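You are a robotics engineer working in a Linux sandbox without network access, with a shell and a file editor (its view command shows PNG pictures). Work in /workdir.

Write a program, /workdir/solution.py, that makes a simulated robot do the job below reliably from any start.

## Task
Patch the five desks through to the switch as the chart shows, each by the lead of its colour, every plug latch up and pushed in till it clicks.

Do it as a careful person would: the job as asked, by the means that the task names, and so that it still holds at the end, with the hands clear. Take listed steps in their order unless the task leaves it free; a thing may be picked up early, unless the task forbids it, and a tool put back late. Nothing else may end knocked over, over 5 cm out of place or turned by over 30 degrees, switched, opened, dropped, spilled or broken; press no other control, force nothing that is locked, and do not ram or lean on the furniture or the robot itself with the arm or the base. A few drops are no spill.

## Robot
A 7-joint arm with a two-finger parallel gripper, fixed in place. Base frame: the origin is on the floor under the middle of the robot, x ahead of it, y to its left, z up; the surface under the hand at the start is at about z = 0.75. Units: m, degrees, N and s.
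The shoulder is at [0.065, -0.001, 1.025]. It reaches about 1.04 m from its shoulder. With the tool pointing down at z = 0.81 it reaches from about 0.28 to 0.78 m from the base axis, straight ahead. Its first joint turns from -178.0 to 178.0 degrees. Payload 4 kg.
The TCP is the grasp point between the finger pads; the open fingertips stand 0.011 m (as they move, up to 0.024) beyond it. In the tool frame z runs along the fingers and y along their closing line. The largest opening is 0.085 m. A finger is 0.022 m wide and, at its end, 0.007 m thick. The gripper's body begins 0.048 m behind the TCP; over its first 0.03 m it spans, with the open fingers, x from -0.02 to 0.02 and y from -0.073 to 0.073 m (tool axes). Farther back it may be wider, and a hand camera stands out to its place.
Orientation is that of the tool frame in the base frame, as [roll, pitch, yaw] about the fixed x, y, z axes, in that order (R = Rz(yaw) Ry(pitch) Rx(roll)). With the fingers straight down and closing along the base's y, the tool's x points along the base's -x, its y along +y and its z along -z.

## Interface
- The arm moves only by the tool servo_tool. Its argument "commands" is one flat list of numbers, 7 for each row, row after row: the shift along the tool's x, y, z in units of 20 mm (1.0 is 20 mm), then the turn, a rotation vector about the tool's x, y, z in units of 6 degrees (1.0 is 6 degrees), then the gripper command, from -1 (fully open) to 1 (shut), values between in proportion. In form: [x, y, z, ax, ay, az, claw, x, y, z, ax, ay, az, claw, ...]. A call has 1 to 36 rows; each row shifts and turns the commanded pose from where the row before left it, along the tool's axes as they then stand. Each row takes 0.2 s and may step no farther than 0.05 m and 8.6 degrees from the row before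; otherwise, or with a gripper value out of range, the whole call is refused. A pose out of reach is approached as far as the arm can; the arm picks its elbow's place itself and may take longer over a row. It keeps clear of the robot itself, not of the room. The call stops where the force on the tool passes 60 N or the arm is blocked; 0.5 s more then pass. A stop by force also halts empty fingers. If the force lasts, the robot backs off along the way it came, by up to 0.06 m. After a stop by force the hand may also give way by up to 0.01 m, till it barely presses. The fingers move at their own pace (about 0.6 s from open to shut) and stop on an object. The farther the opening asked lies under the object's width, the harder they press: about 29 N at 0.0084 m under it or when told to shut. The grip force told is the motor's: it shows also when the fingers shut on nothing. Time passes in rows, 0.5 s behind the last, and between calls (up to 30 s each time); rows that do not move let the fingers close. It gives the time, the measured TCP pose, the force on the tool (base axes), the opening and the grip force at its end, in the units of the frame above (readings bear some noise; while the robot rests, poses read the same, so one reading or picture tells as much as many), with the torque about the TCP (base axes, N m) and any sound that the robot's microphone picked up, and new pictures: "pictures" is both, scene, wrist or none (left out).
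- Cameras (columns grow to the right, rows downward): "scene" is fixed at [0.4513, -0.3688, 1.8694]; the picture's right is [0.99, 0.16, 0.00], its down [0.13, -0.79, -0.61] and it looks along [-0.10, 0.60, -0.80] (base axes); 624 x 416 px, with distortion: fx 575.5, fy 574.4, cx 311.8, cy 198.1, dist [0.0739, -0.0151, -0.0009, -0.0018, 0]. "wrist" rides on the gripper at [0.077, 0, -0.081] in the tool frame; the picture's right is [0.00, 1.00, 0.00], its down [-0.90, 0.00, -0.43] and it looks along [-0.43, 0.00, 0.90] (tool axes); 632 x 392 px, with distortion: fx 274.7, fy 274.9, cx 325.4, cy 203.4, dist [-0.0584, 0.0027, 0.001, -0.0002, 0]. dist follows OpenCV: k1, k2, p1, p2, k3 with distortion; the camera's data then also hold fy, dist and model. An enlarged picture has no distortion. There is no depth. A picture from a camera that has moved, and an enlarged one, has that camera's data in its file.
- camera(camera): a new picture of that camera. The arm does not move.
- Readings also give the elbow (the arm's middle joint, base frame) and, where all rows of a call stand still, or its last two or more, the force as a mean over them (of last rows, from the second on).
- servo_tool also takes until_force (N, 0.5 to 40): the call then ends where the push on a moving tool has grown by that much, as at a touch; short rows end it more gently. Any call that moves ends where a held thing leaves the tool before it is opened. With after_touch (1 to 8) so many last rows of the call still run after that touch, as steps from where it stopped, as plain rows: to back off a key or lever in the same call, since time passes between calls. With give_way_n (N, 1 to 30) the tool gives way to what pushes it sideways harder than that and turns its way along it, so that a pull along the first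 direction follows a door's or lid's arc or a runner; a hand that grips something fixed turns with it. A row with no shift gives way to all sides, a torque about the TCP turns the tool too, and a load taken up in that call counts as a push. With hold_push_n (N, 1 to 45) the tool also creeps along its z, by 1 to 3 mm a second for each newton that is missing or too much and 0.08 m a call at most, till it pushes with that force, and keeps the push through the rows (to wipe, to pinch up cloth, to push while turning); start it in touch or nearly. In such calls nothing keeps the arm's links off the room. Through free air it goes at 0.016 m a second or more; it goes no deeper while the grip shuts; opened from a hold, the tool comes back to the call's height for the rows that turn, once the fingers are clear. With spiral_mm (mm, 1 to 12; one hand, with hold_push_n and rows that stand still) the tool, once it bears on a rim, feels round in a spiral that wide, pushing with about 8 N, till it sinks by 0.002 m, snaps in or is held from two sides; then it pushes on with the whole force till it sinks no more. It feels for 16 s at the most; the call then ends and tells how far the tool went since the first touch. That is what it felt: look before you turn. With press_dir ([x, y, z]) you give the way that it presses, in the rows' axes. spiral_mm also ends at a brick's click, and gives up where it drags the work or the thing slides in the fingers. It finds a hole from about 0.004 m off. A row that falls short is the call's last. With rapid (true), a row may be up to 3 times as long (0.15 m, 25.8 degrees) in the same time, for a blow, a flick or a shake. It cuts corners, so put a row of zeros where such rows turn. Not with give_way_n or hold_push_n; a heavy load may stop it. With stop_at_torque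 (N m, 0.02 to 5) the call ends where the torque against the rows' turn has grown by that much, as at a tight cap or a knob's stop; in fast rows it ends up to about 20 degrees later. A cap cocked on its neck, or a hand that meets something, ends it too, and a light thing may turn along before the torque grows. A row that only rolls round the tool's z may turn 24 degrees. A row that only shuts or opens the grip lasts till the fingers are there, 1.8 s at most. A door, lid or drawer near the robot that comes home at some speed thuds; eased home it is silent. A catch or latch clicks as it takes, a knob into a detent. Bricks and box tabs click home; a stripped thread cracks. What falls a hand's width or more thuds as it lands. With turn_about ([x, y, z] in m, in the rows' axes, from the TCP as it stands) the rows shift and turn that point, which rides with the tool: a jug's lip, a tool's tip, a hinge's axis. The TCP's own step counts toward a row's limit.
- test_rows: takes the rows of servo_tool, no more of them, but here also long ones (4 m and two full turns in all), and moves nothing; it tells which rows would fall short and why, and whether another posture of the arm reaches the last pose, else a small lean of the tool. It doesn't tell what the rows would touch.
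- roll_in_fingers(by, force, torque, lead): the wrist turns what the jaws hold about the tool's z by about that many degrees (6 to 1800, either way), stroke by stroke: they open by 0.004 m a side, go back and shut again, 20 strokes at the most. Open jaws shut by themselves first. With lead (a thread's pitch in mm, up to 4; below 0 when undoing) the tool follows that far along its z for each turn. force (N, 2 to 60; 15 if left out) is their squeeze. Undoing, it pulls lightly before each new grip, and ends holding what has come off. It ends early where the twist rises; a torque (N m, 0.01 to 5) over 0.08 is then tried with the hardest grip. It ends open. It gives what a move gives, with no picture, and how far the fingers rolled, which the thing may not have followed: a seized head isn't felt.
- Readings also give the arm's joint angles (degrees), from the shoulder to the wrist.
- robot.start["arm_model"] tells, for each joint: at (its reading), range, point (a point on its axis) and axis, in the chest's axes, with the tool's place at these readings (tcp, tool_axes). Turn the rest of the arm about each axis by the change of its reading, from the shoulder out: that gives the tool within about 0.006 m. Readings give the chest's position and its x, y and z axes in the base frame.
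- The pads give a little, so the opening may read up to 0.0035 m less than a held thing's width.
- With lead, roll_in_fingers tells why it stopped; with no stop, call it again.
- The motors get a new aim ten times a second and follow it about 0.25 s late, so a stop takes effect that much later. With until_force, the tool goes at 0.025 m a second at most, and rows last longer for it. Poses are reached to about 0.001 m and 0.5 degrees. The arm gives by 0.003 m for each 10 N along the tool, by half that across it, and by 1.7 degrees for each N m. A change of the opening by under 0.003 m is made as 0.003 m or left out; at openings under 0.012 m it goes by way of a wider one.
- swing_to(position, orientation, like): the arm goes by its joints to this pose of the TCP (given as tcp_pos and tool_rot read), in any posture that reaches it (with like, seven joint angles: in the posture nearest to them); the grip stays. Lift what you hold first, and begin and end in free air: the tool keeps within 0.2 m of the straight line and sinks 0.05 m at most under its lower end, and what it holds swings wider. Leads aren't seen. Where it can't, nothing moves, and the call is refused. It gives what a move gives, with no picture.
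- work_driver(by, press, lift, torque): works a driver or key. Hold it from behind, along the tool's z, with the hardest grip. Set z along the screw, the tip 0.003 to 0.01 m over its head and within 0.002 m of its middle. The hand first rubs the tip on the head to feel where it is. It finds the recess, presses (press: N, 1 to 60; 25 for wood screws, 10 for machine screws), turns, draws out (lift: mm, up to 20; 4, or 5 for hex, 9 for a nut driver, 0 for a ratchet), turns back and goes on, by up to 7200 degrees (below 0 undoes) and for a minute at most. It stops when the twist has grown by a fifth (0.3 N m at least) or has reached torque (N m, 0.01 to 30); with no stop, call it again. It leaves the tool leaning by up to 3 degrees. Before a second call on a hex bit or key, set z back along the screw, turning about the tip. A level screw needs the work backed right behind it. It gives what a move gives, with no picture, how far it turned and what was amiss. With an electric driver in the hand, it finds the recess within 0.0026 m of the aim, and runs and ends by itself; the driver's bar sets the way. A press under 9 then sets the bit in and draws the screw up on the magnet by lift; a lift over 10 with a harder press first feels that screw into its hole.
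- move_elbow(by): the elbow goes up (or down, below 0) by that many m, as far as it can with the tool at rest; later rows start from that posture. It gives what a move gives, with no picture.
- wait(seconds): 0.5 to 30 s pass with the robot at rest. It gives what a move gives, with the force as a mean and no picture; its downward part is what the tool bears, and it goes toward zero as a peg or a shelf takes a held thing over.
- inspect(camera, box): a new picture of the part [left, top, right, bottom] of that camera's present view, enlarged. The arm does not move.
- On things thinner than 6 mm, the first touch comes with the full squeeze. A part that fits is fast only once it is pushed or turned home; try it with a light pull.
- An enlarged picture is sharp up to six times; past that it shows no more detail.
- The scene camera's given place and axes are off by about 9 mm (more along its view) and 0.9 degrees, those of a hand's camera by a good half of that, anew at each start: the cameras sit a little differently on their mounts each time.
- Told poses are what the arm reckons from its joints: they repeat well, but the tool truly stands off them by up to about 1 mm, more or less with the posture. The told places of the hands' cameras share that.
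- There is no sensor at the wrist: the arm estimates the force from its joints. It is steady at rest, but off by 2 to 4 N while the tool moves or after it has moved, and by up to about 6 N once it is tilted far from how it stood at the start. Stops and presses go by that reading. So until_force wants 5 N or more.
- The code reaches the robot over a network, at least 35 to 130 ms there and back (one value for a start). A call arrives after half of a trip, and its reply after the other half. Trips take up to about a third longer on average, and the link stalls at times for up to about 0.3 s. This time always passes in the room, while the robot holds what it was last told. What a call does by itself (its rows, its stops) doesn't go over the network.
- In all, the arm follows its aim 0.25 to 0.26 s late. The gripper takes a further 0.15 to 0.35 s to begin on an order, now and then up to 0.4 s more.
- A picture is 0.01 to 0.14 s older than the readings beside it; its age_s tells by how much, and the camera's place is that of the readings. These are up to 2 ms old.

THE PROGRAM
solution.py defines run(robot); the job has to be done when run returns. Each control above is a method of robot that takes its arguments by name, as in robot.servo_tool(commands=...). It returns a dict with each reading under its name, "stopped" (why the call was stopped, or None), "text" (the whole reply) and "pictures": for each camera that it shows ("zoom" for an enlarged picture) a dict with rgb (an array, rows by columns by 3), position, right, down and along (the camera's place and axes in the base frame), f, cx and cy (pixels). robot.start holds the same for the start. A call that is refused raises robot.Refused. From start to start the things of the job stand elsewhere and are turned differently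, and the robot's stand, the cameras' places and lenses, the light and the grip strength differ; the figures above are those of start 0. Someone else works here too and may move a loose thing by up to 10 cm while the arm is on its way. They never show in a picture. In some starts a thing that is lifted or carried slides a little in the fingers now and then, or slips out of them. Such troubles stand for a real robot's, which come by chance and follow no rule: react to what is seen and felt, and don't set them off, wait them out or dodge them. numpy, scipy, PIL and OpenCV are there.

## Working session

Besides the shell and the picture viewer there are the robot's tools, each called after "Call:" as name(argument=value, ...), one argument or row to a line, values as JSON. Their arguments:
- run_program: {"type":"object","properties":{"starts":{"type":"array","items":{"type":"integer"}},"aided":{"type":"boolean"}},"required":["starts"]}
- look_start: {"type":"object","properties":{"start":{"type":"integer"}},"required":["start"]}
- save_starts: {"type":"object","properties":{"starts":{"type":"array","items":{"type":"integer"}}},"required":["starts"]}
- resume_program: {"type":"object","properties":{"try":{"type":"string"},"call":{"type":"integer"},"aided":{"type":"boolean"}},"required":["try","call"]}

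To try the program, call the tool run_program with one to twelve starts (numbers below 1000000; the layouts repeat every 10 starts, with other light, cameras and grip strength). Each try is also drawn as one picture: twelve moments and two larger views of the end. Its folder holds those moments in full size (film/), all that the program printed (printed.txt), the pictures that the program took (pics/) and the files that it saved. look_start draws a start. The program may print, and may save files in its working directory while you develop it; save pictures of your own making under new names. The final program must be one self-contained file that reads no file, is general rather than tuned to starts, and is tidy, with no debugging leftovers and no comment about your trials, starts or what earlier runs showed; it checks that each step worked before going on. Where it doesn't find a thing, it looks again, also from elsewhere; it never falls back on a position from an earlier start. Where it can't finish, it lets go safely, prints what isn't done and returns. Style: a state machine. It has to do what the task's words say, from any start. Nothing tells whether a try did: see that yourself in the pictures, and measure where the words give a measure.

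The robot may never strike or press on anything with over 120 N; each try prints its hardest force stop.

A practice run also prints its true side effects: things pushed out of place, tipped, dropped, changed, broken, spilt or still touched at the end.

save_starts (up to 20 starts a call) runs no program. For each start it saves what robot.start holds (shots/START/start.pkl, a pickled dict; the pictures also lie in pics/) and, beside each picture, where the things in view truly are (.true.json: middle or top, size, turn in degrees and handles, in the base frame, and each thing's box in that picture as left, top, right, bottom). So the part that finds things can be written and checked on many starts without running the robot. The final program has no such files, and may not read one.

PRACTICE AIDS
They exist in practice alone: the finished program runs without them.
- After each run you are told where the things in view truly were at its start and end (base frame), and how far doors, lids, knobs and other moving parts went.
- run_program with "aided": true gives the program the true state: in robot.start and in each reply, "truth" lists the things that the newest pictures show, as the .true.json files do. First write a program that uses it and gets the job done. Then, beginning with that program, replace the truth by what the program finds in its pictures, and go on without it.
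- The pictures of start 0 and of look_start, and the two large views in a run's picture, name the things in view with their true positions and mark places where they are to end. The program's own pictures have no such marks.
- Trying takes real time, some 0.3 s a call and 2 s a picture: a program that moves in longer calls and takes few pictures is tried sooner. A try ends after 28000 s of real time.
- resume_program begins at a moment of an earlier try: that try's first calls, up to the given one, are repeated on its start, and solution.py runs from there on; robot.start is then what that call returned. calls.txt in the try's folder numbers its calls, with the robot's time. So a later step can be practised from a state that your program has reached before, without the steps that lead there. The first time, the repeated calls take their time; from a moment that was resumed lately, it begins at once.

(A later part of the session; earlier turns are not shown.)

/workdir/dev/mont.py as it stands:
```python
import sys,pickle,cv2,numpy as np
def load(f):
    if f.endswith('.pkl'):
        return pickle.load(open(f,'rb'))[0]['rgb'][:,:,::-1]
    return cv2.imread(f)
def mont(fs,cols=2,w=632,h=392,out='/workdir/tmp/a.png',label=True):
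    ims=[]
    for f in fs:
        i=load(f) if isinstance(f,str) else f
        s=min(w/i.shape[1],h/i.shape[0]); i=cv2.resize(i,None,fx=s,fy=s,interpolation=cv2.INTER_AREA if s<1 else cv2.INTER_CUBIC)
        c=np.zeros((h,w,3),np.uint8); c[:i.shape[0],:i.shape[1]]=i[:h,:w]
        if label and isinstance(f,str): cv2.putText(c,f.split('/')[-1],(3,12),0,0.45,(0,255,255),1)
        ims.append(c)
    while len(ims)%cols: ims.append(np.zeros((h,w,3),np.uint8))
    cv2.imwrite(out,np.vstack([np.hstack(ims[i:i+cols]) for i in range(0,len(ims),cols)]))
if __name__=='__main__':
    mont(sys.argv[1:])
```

Call:
run_program(
  starts=[4310,5421,6532,7643,8754,9865,3976,2087,3198,4209,7312,8411],
  aided=false,
)

```text
start 4310: the program ran to its end; ended at 1236 s after 462 calls; force stops 0; side effects: none; picture: runs/034_start4310/film.png
truly, at the start (base frame, m): yellow patch lead middle [0.587, 0.305, 0.753]; yellow plug middle [0.453, 0.385, 0.756], turned 62.0 degrees; yellow plug middle [0.472, 0.422, 0.756], turned 62.0 degrees; blue patch lead middle [0.447, 0.111, 0.753]; blue plug middle [0.34, 0.232, 0.756], turned 34.0 degrees; blue plug middle [0.375, 0.255, 0.756], turned 34.0 degrees; red patch lead middle [0.26, 0.569, 0.753]; red plug middle [0.363, 0.444, 0.756], turned -133.0 degrees; red plug middle [0.392, 0.475, 0.756], turned -133.0 degrees; green patch lead middle [0.116, 0.514, 0.753]; green plug middle [0.257, 0.434, 0.756], turned -112.0 degrees; green plug middle [0.272, 0.473, 0.756], turned -112.0 degrees; orange patch lead middle [0.147, 0.363, 0.752]; orange plug middle [0.287, 0.282, 0.756], turned -113.0 degrees; orange plug middle [0.303, 0.321, 0.756], turned -113.0 degrees
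truly, at the end (base frame, m): yellow patch lead middle [0.32, 0.411, 0.763]; yellow plug middle [0.298, 0.622, 0.78], turned -44.0 degrees; yellow plug middle [0.537, 0.383, 0.78], turned -46.0 degrees; blue patch lead middle [0.312, 0.4, 0.764]; blue plug middle [0.325, 0.595, 0.78], turned -44.0 degrees; blue plug middle [0.51, 0.41, 0.78], turned -45.0 degrees; red patch lead middle [0.376, 0.355, 0.764]; red plug middle [0.591, 0.329, 0.78], turned -45.0 degrees; red plug middle [0.352, 0.568, 0.78], turned -45.0 degrees; green patch lead middle [0.369, 0.342, 0.763]; green plug middle [0.564, 0.356, 0.78], turned -46.0 degrees; green plug middle [0.379, 0.541, 0.78], turned -44.0 degrees; orange patch lead middle [0.439, 0.283, 0.761]; orange plug middle [0.644, 0.275, 0.78], turned -46.0 degrees; orange plug middle [0.432, 0.487, 0.78], turned -44.0 degrees

start 5421: the program ran to its end; ended at 2384 s after 879 calls; force stops 0; side effects: none; picture: runs/034_start5421/film.png
truly, at the start (base frame, m): yellow patch lead middle [0.483, 0.253, 0.754]; yellow plug middle [0.414, 0.399, 0.756], turned 16.0 degrees; yellow plug middle [0.454, 0.41, 0.756], turned 16.0 degrees; blue patch lead middle [0.61, 0.191, 0.753]; blue plug middle [0.484, 0.293, 0.756], turned 44.0 degrees; blue plug middle [0.514, 0.322, 0.756], turned 44.0 degrees; red patch lead middle [0.318, 0.61, 0.754]; red plug middle [0.416, 0.478, 0.756], turned -143.0 degrees; red plug middle [0.44, 0.51, 0.756], turned -135.0 degrees; green patch lead middle [0.246, 0.644, 0.754]; green plug middle [0.28, 0.49, 0.756], turned -155.0 degrees; green plug middle [0.347, 0.511, 0.756], turned -141.0 degrees; orange patch lead middle [0.226, 0.466, 0.753]; orange plug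 middle [0.292, 0.318, 0.756], turned -149.0 degrees; orange plug middle [0.327, 0.34, 0.756], turned -148.0 degrees
truly, at the end (base frame, m): yellow patch lead middle [0.387, 0.462, 0.779]; yellow plug middle [0.333, 0.657, 0.78], turned -46.0 degrees; yellow plug middle [0.572, 0.419, 0.78], turned -47.0 degrees; blue patch lead middle [0.382, 0.43, 0.77]; blue plug middle [0.36, 0.63, 0.78], turned -44.0 degrees; blue plug middle [0.546, 0.445, 0.78], turned -45.0 degrees; red patch lead middle [0.431, 0.403, 0.767]; red plug middle [0.626, 0.364, 0.78], turned -45.0 degrees; red plug middle [0.387, 0.603, 0.78], turned 137.0 degrees; green patch lead middle [0.43, 0.375, 0.764]; green plug middle [0.599, 0.391, 0.78], turned -45.0 degrees; green plug middle [0.414, 0.576, 0.78], turned -43.0 degrees; orange patch lead middle [0.477, 0.315, 0.767]; orange plug middle [0.68, 0.311, 0.78], turned -46.0 degrees; orange plug middle [0.468, 0.523, 0.78], turned -44.0 degrees
Not done: red lead in 009

start 6532: the program ran to its end; ended at 1429 s after 519 calls; force stops 0; side effects: none; picture: runs/034_start6532/film.png
truly, at the start (base frame, m): yellow patch lead middle [0.67, 0.162, 0.754]; yellow plug middle [0.58, 0.294, 0.756], turned 25.0 degrees; yellow plug middle [0.604, 0.31, 0.756], turned 33.0 degrees; blue patch lead middle [0.577, 0.153, 0.754]; blue plug middle [0.429, 0.2, 0.756], turned 57.0 degrees; blue plug middle [0.436, 0.244, 0.756], turned 62.0 degrees; red patch lead middle [0.224, 0.513, 0.755]; red plug middle [0.362, 0.427, 0.756], turned -112.0 degrees; red plug middle [0.378, 0.467, 0.757], turned -115.0 degrees; green patch lead middle [0.252, 0.547, 0.753]; green plug middle [0.269, 0.382, 0.756], turned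 -164.0 degrees; green plug middle [0.337, 0.407, 0.758], turned -161.0 degrees; orange patch lead middle [0.163, 0.35, 0.752]; orange plug middle [0.294, 0.256, 0.756], turned -118.0 degrees; orange plug middle [0.314, 0.293, 0.756], turned -118.0 degrees
truly, at the end (base frame, m): yellow patch lead middle [0.358, 0.372, 0.764]; yellow plug middle [0.333, 0.586, 0.78], turned -44.0 degrees; yellow plug middle [0.572, 0.348, 0.78], turned -46.0 degrees; blue patch lead middle [0.35, 0.361, 0.765]; blue plug middle [0.36, 0.56, 0.78], turned -45.0 degrees; blue plug middle [0.545, 0.374, 0.78], turned -45.0 degrees; red patch lead middle [0.441, 0.353, 0.77]; red plug middle [0.626, 0.294, 0.78], turned -46.0 degrees; red plug middle [0.387, 0.532, 0.78], turned -43.0 degrees; green patch lead middle [0.404, 0.308, 0.761]; green plug middle [0.598, 0.32, 0.779], turned -46.0 degrees; green plug middle [0.414, 0.506, 0.78], turned -45.0 degrees; orange patch lead middle [0.476, 0.247, 0.76]; orange plug middle [0.68, 0.24, 0.78], turned -46.0 degrees; orange plug middle [0.468, 0.452, 0.78], turned -44.0 degrees

start 7643: the program ran to its end; ended at 1402 s after 504 calls; force stops 0; side effects: none; picture: runs/034_start7643/film.png
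truly, at the start (base frame, m): yellow patch lead middle [0.553, 0.195, 0.753]; yellow plug middle [0.417, 0.283, 0.756], turned 50.0 degrees; yellow plug middle [0.444, 0.315, 0.756], turned 50.0 degrees; blue patch lead middle [0.434, 0.209, 0.753]; blue plug middle [0.287, 0.254, 0.756], turned 80.0 degrees; blue plug middle [0.294, 0.295, 0.756], turned 80.0 degrees; red patch lead middle [0.166, 0.67, 0.753]; red plug middle [0.233, 0.539, 0.756], turned -169.0 degrees; red plug middle [0.274, 0.547, 0.756], turned -169.0 degrees; green patch lead middle [0.168, 0.513, 0.753]; green plug middle [0.263, 0.382, 0.756], turned -137.0 degrees; green plug middle [0.293, 0.411, 0.756], turned -137.0 degrees; orange patch lead middle [0.067, 0.356, 0.749]; orange plug middle [0.214, 0.291, 0.756], turned -107.0 degrees; orange plug middle [0.226, 0.331, 0.756], turned -107.0 degrees
truly, at the end (base frame, m): yellow patch lead middle [0.252, 0.406, 0.763]; yellow plug middle [0.227, 0.622, 0.78], turned -45.0 degrees; yellow plug middle [0.466, 0.383, 0.78], turned -46.0 degrees; blue patch lead middle [0.234, 0.409, 0.764]; blue plug middle [0.254, 0.595, 0.78], turned -44.0 degrees; blue plug middle [0.439, 0.41, 0.78], turned -45.0 degrees; red patch lead middle [0.314, 0.345, 0.764]; red plug middle [0.52, 0.329, 0.78], turned -46.0 degrees; red plug middle [0.281, 0.568, 0.78], turned -44.0 degrees; green patch lead middle [0.297, 0.346, 0.762]; green plug middle [0.493, 0.356, 0.78], turned -46.0 degrees; green plug middle [0.308, 0.541, 0.78], turned -44.0 degrees; orange patch lead middle [0.368, 0.283, 0.761]; orange plug middle [0.574, 0.275, 0.78], turned -46.0 degrees; orange plug middle [0.362, 0.487, 0.78], turned -44.0 degrees

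start 8754: the program ran to its end; ended at 1425 s after 515 calls; force stops 0; side effects: none; picture: runs/034_start8754/film.png
truly, at the start (base frame, m): yellow patch lead middle [0.635, 0.203, 0.753]; yellow plug middle [0.49, 0.276, 0.756], turned 56.0 degrees; yellow plug middle [0.514, 0.311, 0.756], turned 56.0 degrees; blue patch lead middle [0.571, 0.059, 0.753]; blue plug middle [0.461, 0.178, 0.756], turned 35.0 degrees; blue plug middle [0.495, 0.202, 0.756], turned 35.0 degrees; red patch lead middle [0.252, 0.555, 0.753]; red plug middle [0.362, 0.436, 0.756], turned -130.0 degrees; red plug middle [0.389, 0.468, 0.756], turned -130.0 degrees; green patch lead middle [0.301, 0.451, 0.753]; green plug middle [0.39, 0.334, 0.756], turned -159.0 degrees; green plug middle [0.429, 0.349, 0.756], turned -159.0 degrees; orange patch lead middle [0.232, 0.377, 0.753]; orange plug middle [0.34, 0.257, 0.756], turned -130.0 degrees; orange plug middle [0.367, 0.289, 0.756], turned -130.0 degrees
truly, at the end (base frame, m): yellow patch lead middle [0.358, 0.372, 0.767]; yellow plug middle [0.333, 0.586, 0.78], turned -44.0 degrees; yellow plug middle [0.572, 0.347, 0.78], turned -45.0 degrees; blue patch lead middle [0.348, 0.363, 0.762]; blue plug middle [0.36, 0.56, 0.78], turned -44.0 degrees; blue plug middle [0.545, 0.375, 0.78], turned -46.0 degrees; red patch lead middle [0.412, 0.318, 0.764]; red plug middle [0.626, 0.294, 0.78], turned -46.0 degrees; red plug middle [0.387, 0.533, 0.78], turned -44.0 degrees; green patch lead middle [0.416, 0.302, 0.76]; green plug middle [0.599, 0.321, 0.78], turned -46.0 degrees; green plug middle [0.414, 0.506, 0.78], turned -44.0 degrees; orange patch lead middle [0.47, 0.249, 0.766]; orange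 plug middle [0.68, 0.24, 0.78], turned -45.0 degrees; orange plug middle [0.468, 0.452, 0.78], turned -44.0 degrees

start 9865: the program ran to its end; ended at 1349 s after 494 calls; force stops 0; side effects: none; picture: runs/034_start9865/film.png
truly, at the start (base frame, m): yellow patch lead middle [0.603, -0.126, 0.753]; yellow plug middle [0.546, 0.02, 0.756], turned 24.0 degrees; yellow plug middle [0.584, 0.037, 0.756], turned 24.0 degrees; blue patch lead middle [0.37, -0.124, 0.752]; blue plug middle [0.434, 0.024, 0.756], turned -31.0 degrees; blue plug middle [0.47, 0.003, 0.756], turned -31.0 degrees; red patch lead middle [0.632, 0.365, 0.753]; red plug middle [0.608, 0.21, 0.756], turned 169.0 degrees; red plug middle [0.649, 0.202, 0.756], turned 169.0 degrees; green patch lead middle [0.475, 0.395, 0.754]; green plug middle [0.472, 0.235, 0.756], turned -175.0 degrees; green plug middle [0.499, 0.234, 0.756], turned -178.0 degrees; orange patch lead middle [0.427, 0.279, 0.753]; orange plug middle [0.399, 0.116, 0.756], turned 177.0 degrees; orange plug middle [0.441, 0.122, 0.756], turned 176.0 degrees
truly, at the end (base frame, m): yellow patch lead middle [0.515, 0.167, 0.765]; yellow plug middle [0.65, 0.329, 0.78], turned -89.0 degrees; yellow plug middle [0.65, -0.008, 0.78], turned -91.0 degrees; blue patch lead middle [0.505, 0.159, 0.761]; blue plug middle [0.65, 0.291, 0.78], turned -89.0 degrees; blue plug middle [0.65, 0.029, 0.78], turned -91.0 degrees; red patch lead middle [0.517, 0.081, 0.762]; red plug middle [0.65, -0.084, 0.78], turned -91.0 degrees; red plug middle [0.65, 0.253, 0.78], turned -89.0 degrees; green patch lead middle [0.503, 0.084, 0.764]; green plug middle [0.65, -0.046, 0.78], turned -91.0 degrees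; green plug middle [0.65, 0.215, 0.78], turned -89.0 degrees; orange patch lead middle [0.509, -0.008, 0.765]; orange plug middle [0.651, -0.161, 0.78], turned -90.0 degrees; orange plug middle [0.65, 0.139, 0.78], turned -89.0 degrees

start 3976: the program ran to its end; ended at 1172 s after 439 calls; force stops 0; side effects: none; picture: runs/034_start3976/film.png
truly, at the start (base frame, m): yellow patch lead middle [0.563, 0.216, 0.753]; yellow plug middle [0.451, 0.333, 0.756], turned 36.0 degrees; yellow plug middle [0.485, 0.358, 0.756], turned 36.0 degrees; blue patch lead middle [0.427, 0.118, 0.753]; blue plug middle [0.285, 0.196, 0.756], turned 54.0 degrees; blue plug middle [0.31, 0.23, 0.756], turned 54.0 degrees; red patch lead middle [0.245, 0.482, 0.753]; red plug middle [0.376, 0.382, 0.756], turned -108.0 degrees; red plug middle [0.389, 0.422, 0.756], turned -108.0 degrees; green patch lead middle [0.097, 0.541, 0.754]; green plug middle [0.158, 0.399, 0.756], turned -136.0 degrees; green plug middle [0.225, 0.428, 0.756], turned -137.0 degrees; orange patch lead middle [0.151, 0.429, 0.753]; orange plug middle [0.258, 0.309, 0.756], turned -128.0 degrees; orange plug middle [0.286, 0.34, 0.756], turned -132.0 degrees
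truly, at the end (base frame, m): yellow patch lead middle [0.285, 0.373, 0.763]; yellow plug middle [0.263, 0.587, 0.78], turned -45.0 degrees; yellow plug middle [0.502, 0.348, 0.78], turned -46.0 degrees; blue patch lead middle [0.279, 0.361, 0.765]; blue plug middle [0.289, 0.56, 0.78], turned -45.0 degrees; blue plug middle [0.475, 0.375, 0.78], turned -45.0 degrees; red patch lead middle [0.348, 0.311, 0.763]; red plug middle [0.555, 0.294, 0.78], turned -45.0 degrees; red plug middle [0.317, 0.532, 0.78], turned -44.0 degrees; green patch lead middle [0.342, 0.301, 0.764]; green plug middle [0.528, 0.321, 0.78], turned -45.0 degrees; green plug middle [0.343, 0.506, 0.78], turned -44.0 degrees; orange patch lead middle [0.391, 0.272, 0.764]; orange plug middle [0.609, 0.24, 0.78], turned -45.0 degrees; orange plug middle [0.397, 0.452, 0.78], turned -45.0 degrees

start 2087: the program ran to its end; ended at 1422 s after 512 calls; force stops 0; side effects: none; picture: runs/034_start2087/film.png
truly, at the start (base frame, m): yellow patch lead middle [0.537, 0.365, 0.753]; yellow plug middle [0.403, 0.443, 0.756], turned 65.0 degrees; yellow plug middle [0.421, 0.481, 0.756], turned 65.0 degrees; blue patch lead middle [0.356, 0.221, 0.753]; blue plug middle [0.247, 0.341, 0.756], turned 35.0 degrees; blue plug middle [0.282, 0.365, 0.756], turned 35.0 degrees; red patch lead middle [0.162, 0.746, 0.753]; red plug middle [0.233, 0.607, 0.756], turned -156.0 degrees; red plug middle [0.272, 0.624, 0.756], turned -156.0 degrees; green patch lead middle [0.148, 0.579, 0.753]; green plug middle [0.229, 0.439, 0.756], turned -142.0 degrees; green plug middle [0.262, 0.465, 0.756], turned -142.0 degrees; orange patch lead middle [0.001, 0.623, 0.753];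 orange plug middle [0.082, 0.483, 0.756], turned -143.0 degrees; orange plug middle [0.115, 0.509, 0.756], turned -143.0 degrees
truly, at the end (base frame, m): yellow patch lead middle [0.208, 0.523, 0.764]; yellow plug middle [0.192, 0.728, 0.78], turned -44.0 degrees; yellow plug middle [0.431, 0.489, 0.78], turned -46.0 degrees; blue patch lead middle [0.204, 0.507, 0.764]; blue plug middle [0.219, 0.701, 0.78], turned -44.0 degrees; blue plug middle [0.404, 0.516, 0.78], turned -45.0 degrees; red patch lead middle [0.273, 0.458, 0.763]; red plug middle [0.484, 0.435, 0.78], turned -46.0 degrees; red plug middle [0.246, 0.674, 0.78], turned -44.0 degrees; green patch lead middle [0.262, 0.451, 0.76]; green plug middle [0.458, 0.462, 0.78], turned -46.0 degrees; green plug middle [0.273, 0.647, 0.78], turned -44.0 degrees; orange patch lead middle [0.332, 0.389, 0.764]; orange plug middle [0.539, 0.381, 0.78], turned -45.0 degrees; orange plug middle [0.326, 0.594, 0.78], turned -44.0 degrees

start 3198: the program ran to its end; ended at 1377 s after 535 calls; force stops 0; side effects: none; picture: runs/034_start3198/film.png
truly, at the start (base frame, m): yellow patch lead middle [0.625, 0.266, 0.753]; yellow plug middle [0.486, 0.336, 0.756], turned 67.0 degrees; yellow plug middle [0.503, 0.375, 0.756], turned 67.0 degrees; blue patch lead middle [0.41, 0.187, 0.753]; blue plug middle [0.309, 0.313, 0.756], turned 31.0 degrees; blue plug middle [0.345, 0.335, 0.756], turned 31.0 degrees; red patch lead middle [0.239, 0.582, 0.754]; red plug middle [0.365, 0.48, 0.756], turned -122.0 degrees; red plug middle [0.385, 0.515, 0.756], turned -123.0 degrees; green patch lead middle [0.227, 0.583, 0.755]; green plug middle [0.261, 0.43, 0.756], turned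 -151.0 degrees; green plug middle [0.307, 0.438, 0.756], turned -159.0 degrees; orange patch lead middle [0.095, 0.501, 0.753]; orange plug middle [0.188, 0.37, 0.756], turned -137.0 degrees; orange plug middle [0.219, 0.398, 0.756], turned -137.0 degrees
truly, at the end (base frame, m): yellow patch lead middle [0.284, 0.45, 0.76]; yellow plug middle [0.263, 0.657, 0.78], turned -45.0 degrees; yellow plug middle [0.502, 0.418, 0.78], turned -46.0 degrees; blue patch lead middle [0.276, 0.435, 0.765]; blue plug middle [0.29, 0.63, 0.78], turned -44.0 degrees; blue plug middle [0.475, 0.445, 0.78], turned -45.0 degrees; red patch lead middle [0.339, 0.39, 0.764]; red plug middle [0.555, 0.365, 0.78], turned -47.0 degrees; red plug middle [0.317, 0.603, 0.78], turned -44.0 degrees; green patch lead middle [0.33, 0.383, 0.76]; green plug middle [0.528, 0.392, 0.78], turned -46.0 degrees; green plug middle [0.343, 0.577, 0.78], turned -44.0 degrees; orange patch lead middle [0.402, 0.319, 0.763]; orange plug middle [0.609, 0.311, 0.78], turned -45.0 degrees; orange plug middle [0.397, 0.523, 0.78], turned -44.0 degrees

start 4209: the program ran to its end; ended at 1535 s after 546 calls; force stops 0; side effects: none; picture: runs/034_start4209/film.png
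truly, at the start (base frame, m): yellow patch lead middle [0.625, -0.08, 0.753]; yellow plug middle [0.57, 0.064, 0.756], turned 28.0 degrees; yellow plug middle [0.608, 0.084, 0.756], turned 28.0 degrees; blue patch lead middle [0.35, -0.108, 0.75]; blue plug middle [0.407, 0.044, 0.756], turned -28.0 degrees; blue plug middle [0.444, 0.024, 0.756], turned -28.0 degrees; red patch lead middle [0.64, 0.338, 0.753]; red plug middle [0.607, 0.187, 0.756], turned 161.0 degrees; red plug middle [0.647, 0.174, 0.756], turned 161.0 degrees; green patch lead middle [0.503, 0.298, 0.753]; green plug middle [0.499, 0.136, 0.756], turned -174.0 degrees; green plug middle [0.541, 0.141, 0.756], turned -174.0 degrees; orange patch lead middle [0.421, 0.335, 0.753]; orange plug middle [0.419, 0.174, 0.756], turned -173.0 degrees; orange plug middle [0.461, 0.179, 0.756], turned -173.0 degrees
truly, at the end (base frame, m): yellow patch lead middle [0.515, 0.168, 0.765]; yellow plug middle [0.65, 0.329, 0.78], turned -89.0 degrees; yellow plug middle [0.65, -0.008, 0.78], turned -91.0 degrees; blue patch lead middle [0.505, 0.16, 0.761]; blue plug middle [0.65, 0.291, 0.78], turned -89.0 degrees; blue plug middle [0.65, 0.03, 0.78], turned -91.0 degrees; red patch lead middle [0.518, 0.077, 0.762]; red plug middle [0.65, -0.084, 0.78], turned -92.0 degrees; red plug middle [0.65, 0.253, 0.78], turned -89.0 degrees; green patch lead middle [0.503, 0.086, 0.767]; green plug middle [0.65, -0.047, 0.78], turned -90.0 degrees; green plug middle [0.65, 0.215, 0.78], turned -89.0 degrees; orange patch lead middle [0.509, -0.008, 0.764]; orange plug middle [0.65, -0.161, 0.78], turned -91.0 degrees; orange plug middle [0.65, 0.139, 0.78], turned -89.0 degrees

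start 7312: the program ran to its end; ended at 1353 s after 502 calls; force stops 0; side effects: none; picture: runs/034_start7312/film.png
truly, at the start (base frame, m): yellow patch lead middle [0.67, 0.162, 0.754]; yellow plug middle [0.58, 0.294, 0.756], turned 25.0 degrees; yellow plug middle [0.604, 0.31, 0.756], turned 33.0 degrees; blue patch lead middle [0.577, 0.153, 0.754]; blue plug middle [0.429, 0.2, 0.756], turned 57.0 degrees; blue plug middle [0.436, 0.244, 0.756], turned 62.0 degrees; red patch lead middle [0.224, 0.513, 0.755]; red plug middle [0.362, 0.427, 0.756], turned -112.0 degrees; red plug middle [0.378, 0.467, 0.757], turned -115.0 degrees; green patch lead middle [0.252, 0.547, 0.753]; green plug middle [0.269, 0.382, 0.756], turned -164.0 degrees; green plug middle [0.337, 0.407, 0.758], turned -161.0 degrees; orange patch lead middle [0.163, 0.35, 0.752]; orange plug middle [0.294, 0.256, 0.756], turned -118.0 degrees; orange plug middle [0.314, 0.293, 0.756], turned -118.0 degrees
truly, at the end (base frame, m): yellow patch lead middle [0.356, 0.373, 0.763]; yellow plug middle [0.333, 0.587, 0.78], turned -45.0 degrees; yellow plug middle [0.572, 0.348, 0.78], turned -46.0 degrees; blue patch lead middle [0.35, 0.361, 0.764]; blue plug middle [0.36, 0.56, 0.78], turned -45.0 degrees; blue plug middle [0.545, 0.374, 0.78], turned -46.0 degrees; red patch lead middle [0.412, 0.32, 0.762]; red plug middle [0.626, 0.294, 0.78], turned -46.0 degrees; red plug middle [0.387, 0.533, 0.78], turned -44.0 degrees; green patch lead middle [0.402, 0.311, 0.764]; green plug middle [0.599, 0.321, 0.78], turned -46.0 degrees; green plug middle [0.414, 0.506, 0.78], turned -44.0 degrees; orange patch lead middle [0.472, 0.25, 0.761]; orange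 plug middle [0.68, 0.24, 0.78], turned -46.0 degrees; orange plug middle [0.468, 0.452, 0.78], turned -44.0 degrees

start 8411: the program ran to its end; ended at 1019 s after 395 calls; force stops 0; side effects: none; picture: runs/034_start8411/film.png
truly, at the start (base frame, m): yellow patch lead middle [0.483, 0.253, 0.754]; yellow plug middle [0.414, 0.399, 0.756], turned 16.0 degrees; yellow plug middle [0.454, 0.41, 0.756], turned 16.0 degrees; blue patch lead middle [0.61, 0.191, 0.753]; blue plug middle [0.484, 0.293, 0.756], turned 44.0 degrees; blue plug middle [0.514, 0.322, 0.756], turned 44.0 degrees; red patch lead middle [0.318, 0.61, 0.754]; red plug middle [0.416, 0.478, 0.756], turned -143.0 degrees; red plug middle [0.44, 0.51, 0.756], turned -135.0 degrees; green patch lead middle [0.246, 0.644, 0.754]; green plug middle [0.28, 0.49, 0.756], turned -155.0 degrees; green plug middle [0.347, 0.511, 0.756], turned -141.0 degrees; orange patch lead middle [0.226, 0.466, 0.753]; orange plug middle [0.292, 0.318, 0.756], turned -149.0 degrees; orange plug middle [0.327, 0.34, 0.756], turned -148.0 degrees
truly, at the end (base frame, m): yellow patch lead middle [0.356, 0.439, 0.763]; yellow plug middle [0.333, 0.657, 0.78], turned -45.0 degrees; yellow plug middle [0.572, 0.418, 0.78], turned -46.0 degrees; blue patch lead middle [0.349, 0.433, 0.764]; blue plug middle [0.36, 0.63, 0.78], turned -45.0 degrees; blue plug middle [0.545, 0.445, 0.78], turned -45.0 degrees; red patch lead middle [0.415, 0.409, 0.762]; red plug middle [0.626, 0.365, 0.78], turned -46.0 degrees; red plug middle [0.387, 0.603, 0.781], turned -44.0 degrees; green patch lead middle [0.397, 0.388, 0.76]; green plug middle [0.599, 0.391, 0.78], turned -46.0 degrees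; green plug middle [0.414, 0.577, 0.779], turned -45.0 degrees; orange patch lead middle [0.473, 0.319, 0.765]; orange plug middle [0.68, 0.311, 0.78], turned -45.0 degrees; orange plug middle [0.468, 0.523, 0.78], turned -44.0 degrees
```

```bash
cd /workdir; ls runs/034_start5421 runs/034_start5421/film; ls runs/034_start5421/pics | wc -l; ls runs/034_start5421/pics | sed -n '20,24p'; sed -n '50,53p' runs/034_start5421/calls.txt | cut -c1-300; for r in runs/034*; do echo ${r##*start} snaps $(grep -c snap $r/calls.txt) thuds $(grep -c thud $r/calls.txt) "$(cat $r/printed.txt)"; done; cat dev/mkrep.py | head -30; cat dev/calls.py | head -20
```

```text
runs/034_start5421:
calls.txt
film
film.png
pics
printed.txt
solution.py

runs/034_start5421/film:
00_0s.png
01_70s.png
02_129s.png
03_186s.png
04_329s.png
05_527s.png
06_845s.png
07_1122s.png
08_1391s.png
09_1632s.png
10_2032s.png
11_2384s.png
484
022_zoom.png
025_zoom.json
025_zoom.png
027_zoom.json
027_zoom.png
50 107.1 s inspect
51 112.7 s servo_tool
52 112.9 s inspect
53 114.1 s servo_tool
2087 snaps 0 thuds 0 
3198 snaps 0 thuds 0 
3976 snaps 0 thuds 0 
4209 snaps 0 thuds 0 
4310 snaps 0 thuds 0 
5421 snaps 0 thuds 0 Not done: red lead in 009
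6532 snaps 0 thuds 0 
7312 snaps 0 thuds 0 
7643 snaps 0 thuds 0 
8411 snaps 0 thuds 0 
8754 snaps 0 thuds 0 
9865 snaps 0 thuds 0 
# solution that repeats logged calls a..b of a run, with pictures
exec(open('/workdir/dev/lib.py').read())
L=log(sys.argv[1]);a,b=int(sys.argv[2]),int(sys.argv[3])
C=[(name,k) for n,name,k,tag,r in L if a<=n<=b]
open('/workdir/solution.py','w').write(f'''C={C!r}
def run(robot):
    for name,k in C:
        if name=='servo_tool': k=dict(k,pictures='both')
        getattr(robot,name)(**k)
''')
exec(open('/workdir/dev/lib.py').read())
L=log(sys.argv[1]);a,b=int(sys.argv[2]),int(sys.argv[3]);m,B,pal=cal(sys.argv[1]);A=B[0].axes;mid=(B[0].foot+B[1].foot)/2
for n,name,k,tag,r in L:
    if a<=n<=b and 'tcp_pos' in r:
        print(n,tag,name,len(k.get('commands',[]))//7,{x:(np.round(y,2).tolist()) for x,y in k.items() if x!='commands'},'t',r['time_s'],np.round((r['tcp_pos']-mid)@A*1e3,1),r['tool_rot'],'F',np.round(r['contact_force']@A,1),'T',r['torque'],'gap',r['finger_gap'],r['grip_force'],'q',r['joint angles'],r.get('heard') or '',(r['stopped'] or '')[:60])
```

```bash
cd /workdir && cat > dev/t45.py <<'EOF'
# last close looks of clean runs
import sys,glob,cv2,numpy as np
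rows=[]
for r in sorted(glob.glob(f'/workdir/runs/{sys.argv[1]}*')):
    fs=sorted(glob.glob(r+'/pics/*zoom.png'))[-10:]
    ims=[cv2.resize(cv2.imread(f)[60:330,156:476],(160,135),interpolation=cv2.INTER_AREA) for f in fs]
    row=np.hstack(ims);cv2.putText(row,r.split('start')[1],(2,130),0,0.5,(0,0,0),3);cv2.putText(row,r.split('start')[1],(2,130),0,0.5,(0,255,255),1);rows.append(row)
cv2.imwrite('/workdir/tmp/a.png',np.vstack(rows))
EOF
python3 dev/t45.py 034; cat runs/034_start5421/pics/025_zoom.json | cut -c1-500
```

```text
{"position": [0.3931, 0.3695, 1.1315], "right": [-0.707, 0.7073, -0.0012], "down": [0.2936, 0.295, 0.9093], "along": [0.6435, 0.6425, -0.4162], "f": 556.5, "cx": 314.5, "cy": 301.5, "age_s": 0.043}
```

View /workdir/tmp/a.png

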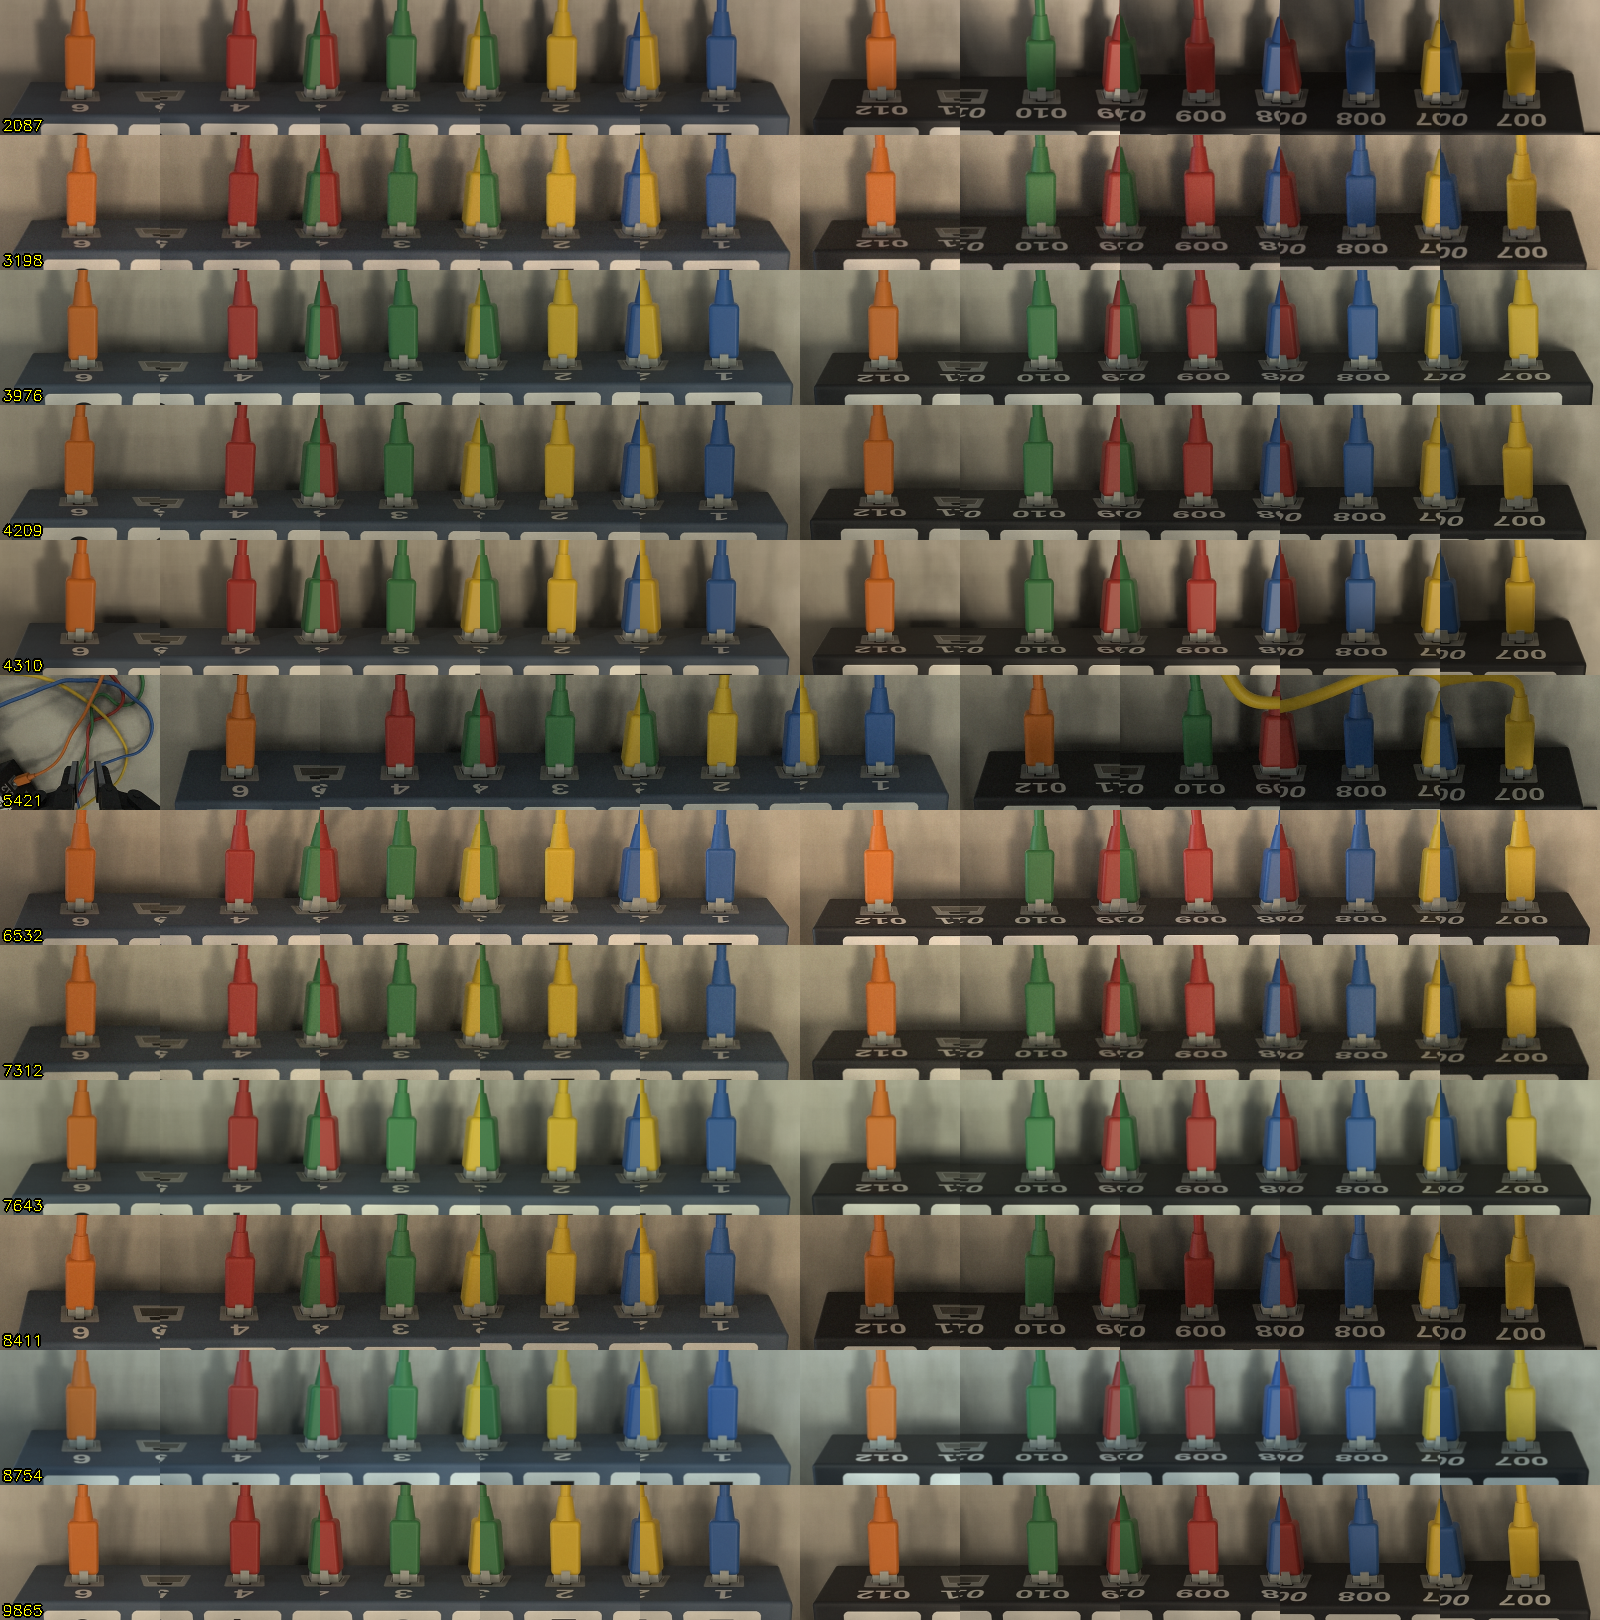

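```bash
cd /workdir && cat > dev/t46.py <<'EOF'
# pictures a..b of a clean run (without the overview's side zooms)
import sys,glob,cv2,json,numpy as np
r,a,b=sys.argv[1],int(sys.argv[2]),int(sys.argv[3]);w=int(sys.argv[4]) if len(sys.argv)>4 else 270
fs=sorted(glob.glob(f'/workdir/runs/{r}/pics/*zoom.png'));J={f:json.load(open(f[:-3]+'json')) for f in fs};ims=[]
for i,f in enumerate(fs):
    n=int(f.split('/')[-1][:3])
    if a<=n<=b and not (J[f]['f']>300 and J[f]['position'][2]>1.1):
        im=cv2.resize(cv2.imread(f)[::-1,::-1],(w,w*392//632),interpolation=cv2.INTER_AREA);im=np.clip(im*1.5,0,255).astype(np.uint8)
        cv2.putText(im,str(n),(2,14),0,0.5,(0,0,0),3);cv2.putText(im,str(n),(2,14),0,0.5,(0,255,255),1);ims.append(im)
c=1620//w;ims+=[ims[0]*0]*(-len(ims)%c)
cv2.imwrite('/workdir/tmp/a.png',np.vstack([np.hstack(ims[i:i+c]) for i in range(0,len(ims),c)]))
EOF
python3 dev/t46.py 034_start5421 26 330
```

```text
(no output)
```

View /workdir/tmp/a.png

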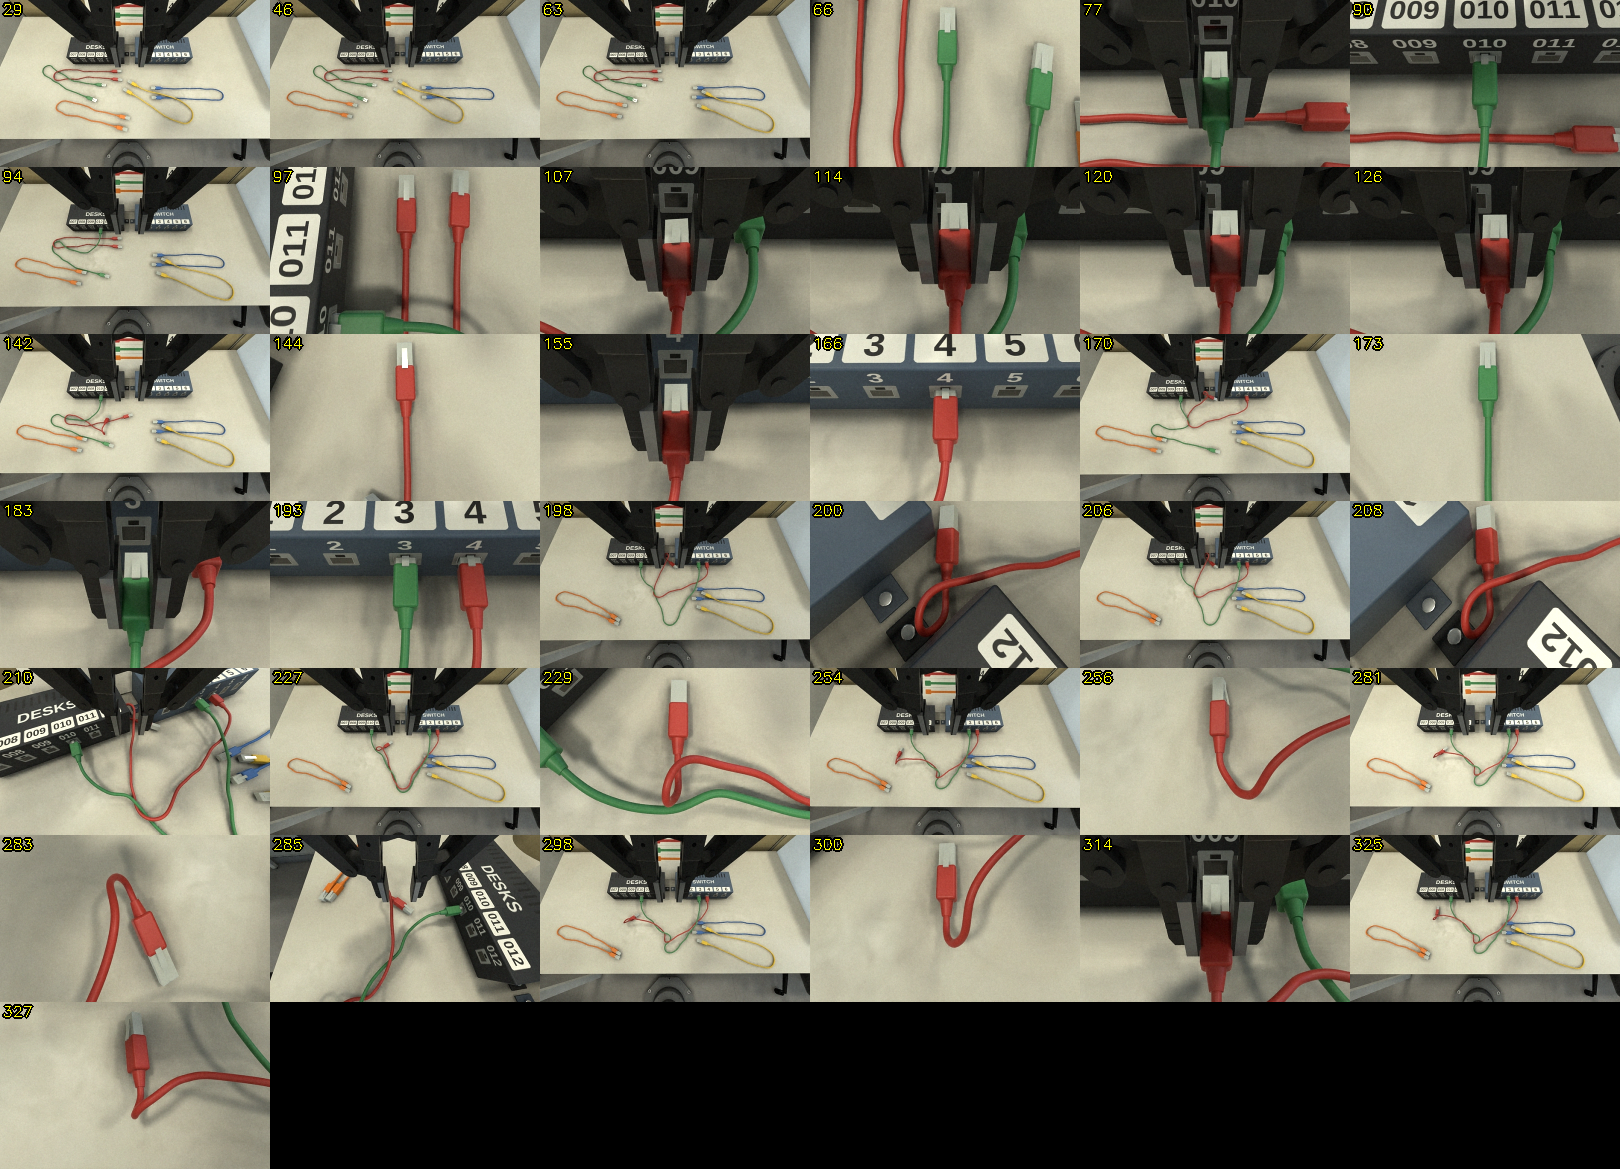

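```bash
cd /workdir && python3 dev/t46.py 034_start5421 77 126 540; for n in 077 107 114 120 126 155 314; do python3 -c "
import json,math;j=json.load(open('runs/034_start5421/pics/${n}_zoom.json'));print($((10#$n)),j['position'],round(math.degrees(math.acos(-j['along'][2])),1),j['right'],j['f'])"; done; sed -n '97,142p' runs/034_start5421/calls.txt | awk '{printf "%s:%s%s ",$1,$2,substr($4,1,1)}'; sed -n 1,46p dev/lib.py
```

```text
77 [0.3318, 0.4941, 0.8805] 25.5 [-0.707, 0.7073, 0.0016] 615.6
107 [0.2995, 0.5157, 0.8775] 29.6 [-0.7105, 0.7037, -0.0054] 645.3
114 [0.3104, 0.5124, 0.8897] 28.5 [-0.7105, 0.7036, -0.0121] 741.2
120 [0.3068, 0.5071, 0.882] 30.6 [-0.7094, 0.7048, -0.0099] 699.5
126 [0.3073, 0.5078, 0.88] 30.2 [-0.7089, 0.7053, -0.0067] 675.3
155 [0.5439, 0.282, 0.8811] 25.5 [-0.7063, 0.708, -0.0003] 616.3
314 [0.3003, 0.5164, 0.8802] 29.5 [-0.7082, 0.7061, 0.0001] 663.1
97:207.9i 98:209.5s 99:210.8s 100:228.0s 101:229.5s 102:229.6i 103:231.1s 104:232.5s 105:249.7s 106:251.3s 107:252.8s 108:257.6s 109:258.6s 110:262.5s 111:263.7s 112:265.2s 113:267.6s 114:267.7i 115:267.8i 116:267.8i 117:272.7s 118:272.8i 119:274.0s 120:275.1s 121:278.5s 122:279.4s 123:280.6s 124:284.6s 125:293.3s 126:295.1s 127:295.1i 128:296.7s 129:298.5s 130:300.8s 131:302.4s 132:303.4s 133:305.3s 134:306.1s 135:307.4s 136:308.8s 137:308.9i 138:323.3s 139:323.4i 140:323.5i 141:323.6i 142:329.1s import glob,pickle,sys,time,json
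sys.path.insert(0,'/workdir/dev')
from mont import mont
for f in sorted(glob.glob('/workdir/src/*.py')): exec(compile(open(f).read(),f,'exec'))
def log(run):
    out=[]
    for name in sorted(glob.glob(f'/workdir/runs/{run}/log*.pkl')):
        f=open(name,'rb')
        while True:
            try: out.append(pickle.load(f))
            except Exception: break
    return out
def pics(run):
    L=log(run);out=[];last=None
    for n,name,k,tag,rep in L:
        if 'tcp_pos' in rep:last=rep
        for c,p in (rep.get('pictures') or {}).items(): out.append(dict(n=n,tag=tag,pic=p,rep=last,truth=rep.get('truth')))
    return out
def cal(run):
    d=pickle.load(open(f'/workdir/runs/{run}/cal.pkl','rb'));return d[0],[Box(*x) for x in d[1]]
def bgr(a): return np.clip(a,0,255).astype(np.uint8)[:,:,::-1].copy()
COL=[(0,200,230),(200,80,20),(30,30,200),(60,160,40),(0,120,255)]
def draw_plan(pl,plugs=()):
    im=np.full(pl.leads.shape+(3,),200,np.uint8);im[pl.leads==HIDDEN]=60
    for k in range(5):im[pl.leads==k]=COL[k]
    for p in plugs:
        q=pl.cells([p.at(x,y) for x,y in((-BOOT[0],-BOOT[1]),(BOOT[0],-BOOT[1]),(NOSE[0],0),(BOOT[0],BOOT[1]),(-BOOT[0],BOOT[1]))])
        cv2.polylines(im,[q.round().astype(np.int32)],True,(0,0,0))
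    im=np.ascontiguousarray(im.transpose(1,0,2)[::-1,::-1])
    return im
def draw_plug(im,v,p,col=(0,255,255)):
    for s in BOOT_SHAPES+[block(np.zeros(3),np.eye(3),[BOOT[0],-NOSE[1],NOSE[2]],NOSE)]:
        h=cv2.convexHull(v.project(p.pos+s@p.axes.T).astype(np.float32))
        cv2.polylines(im,[(h*16).astype(np.int32)],True,col,1,cv2.LINE_AA,4)
    return im
def cal(run):
    d=pickle.load(open(f'/workdir/runs/{run}/cal.pkl','rb'));return d[0],[Box(*x) for x in d[1]],(Palette(d[2],d[3]) if len(d)>2 else None)
def tagged(im,t):
    im=im.copy();cv2.putText(im,str(t),(4,22),0,0.8,(0,0,0),4);cv2.putText(im,str(t),(4,22),0,0.8,(0,255,255),2);return im
def states(run):
    out=[];f=open(f'/workdir/runs/{run}/states.pkl','rb')
    while True:
        try: out.append(pickle.load(f))
        except Exception: return out
def rot(rep): return Rotation.from_euler('xyz',rep['tool_rot'],degrees=True).as_matrix()
np.set_printoptions(precision=2,suppress=True,linewidth=200)
```

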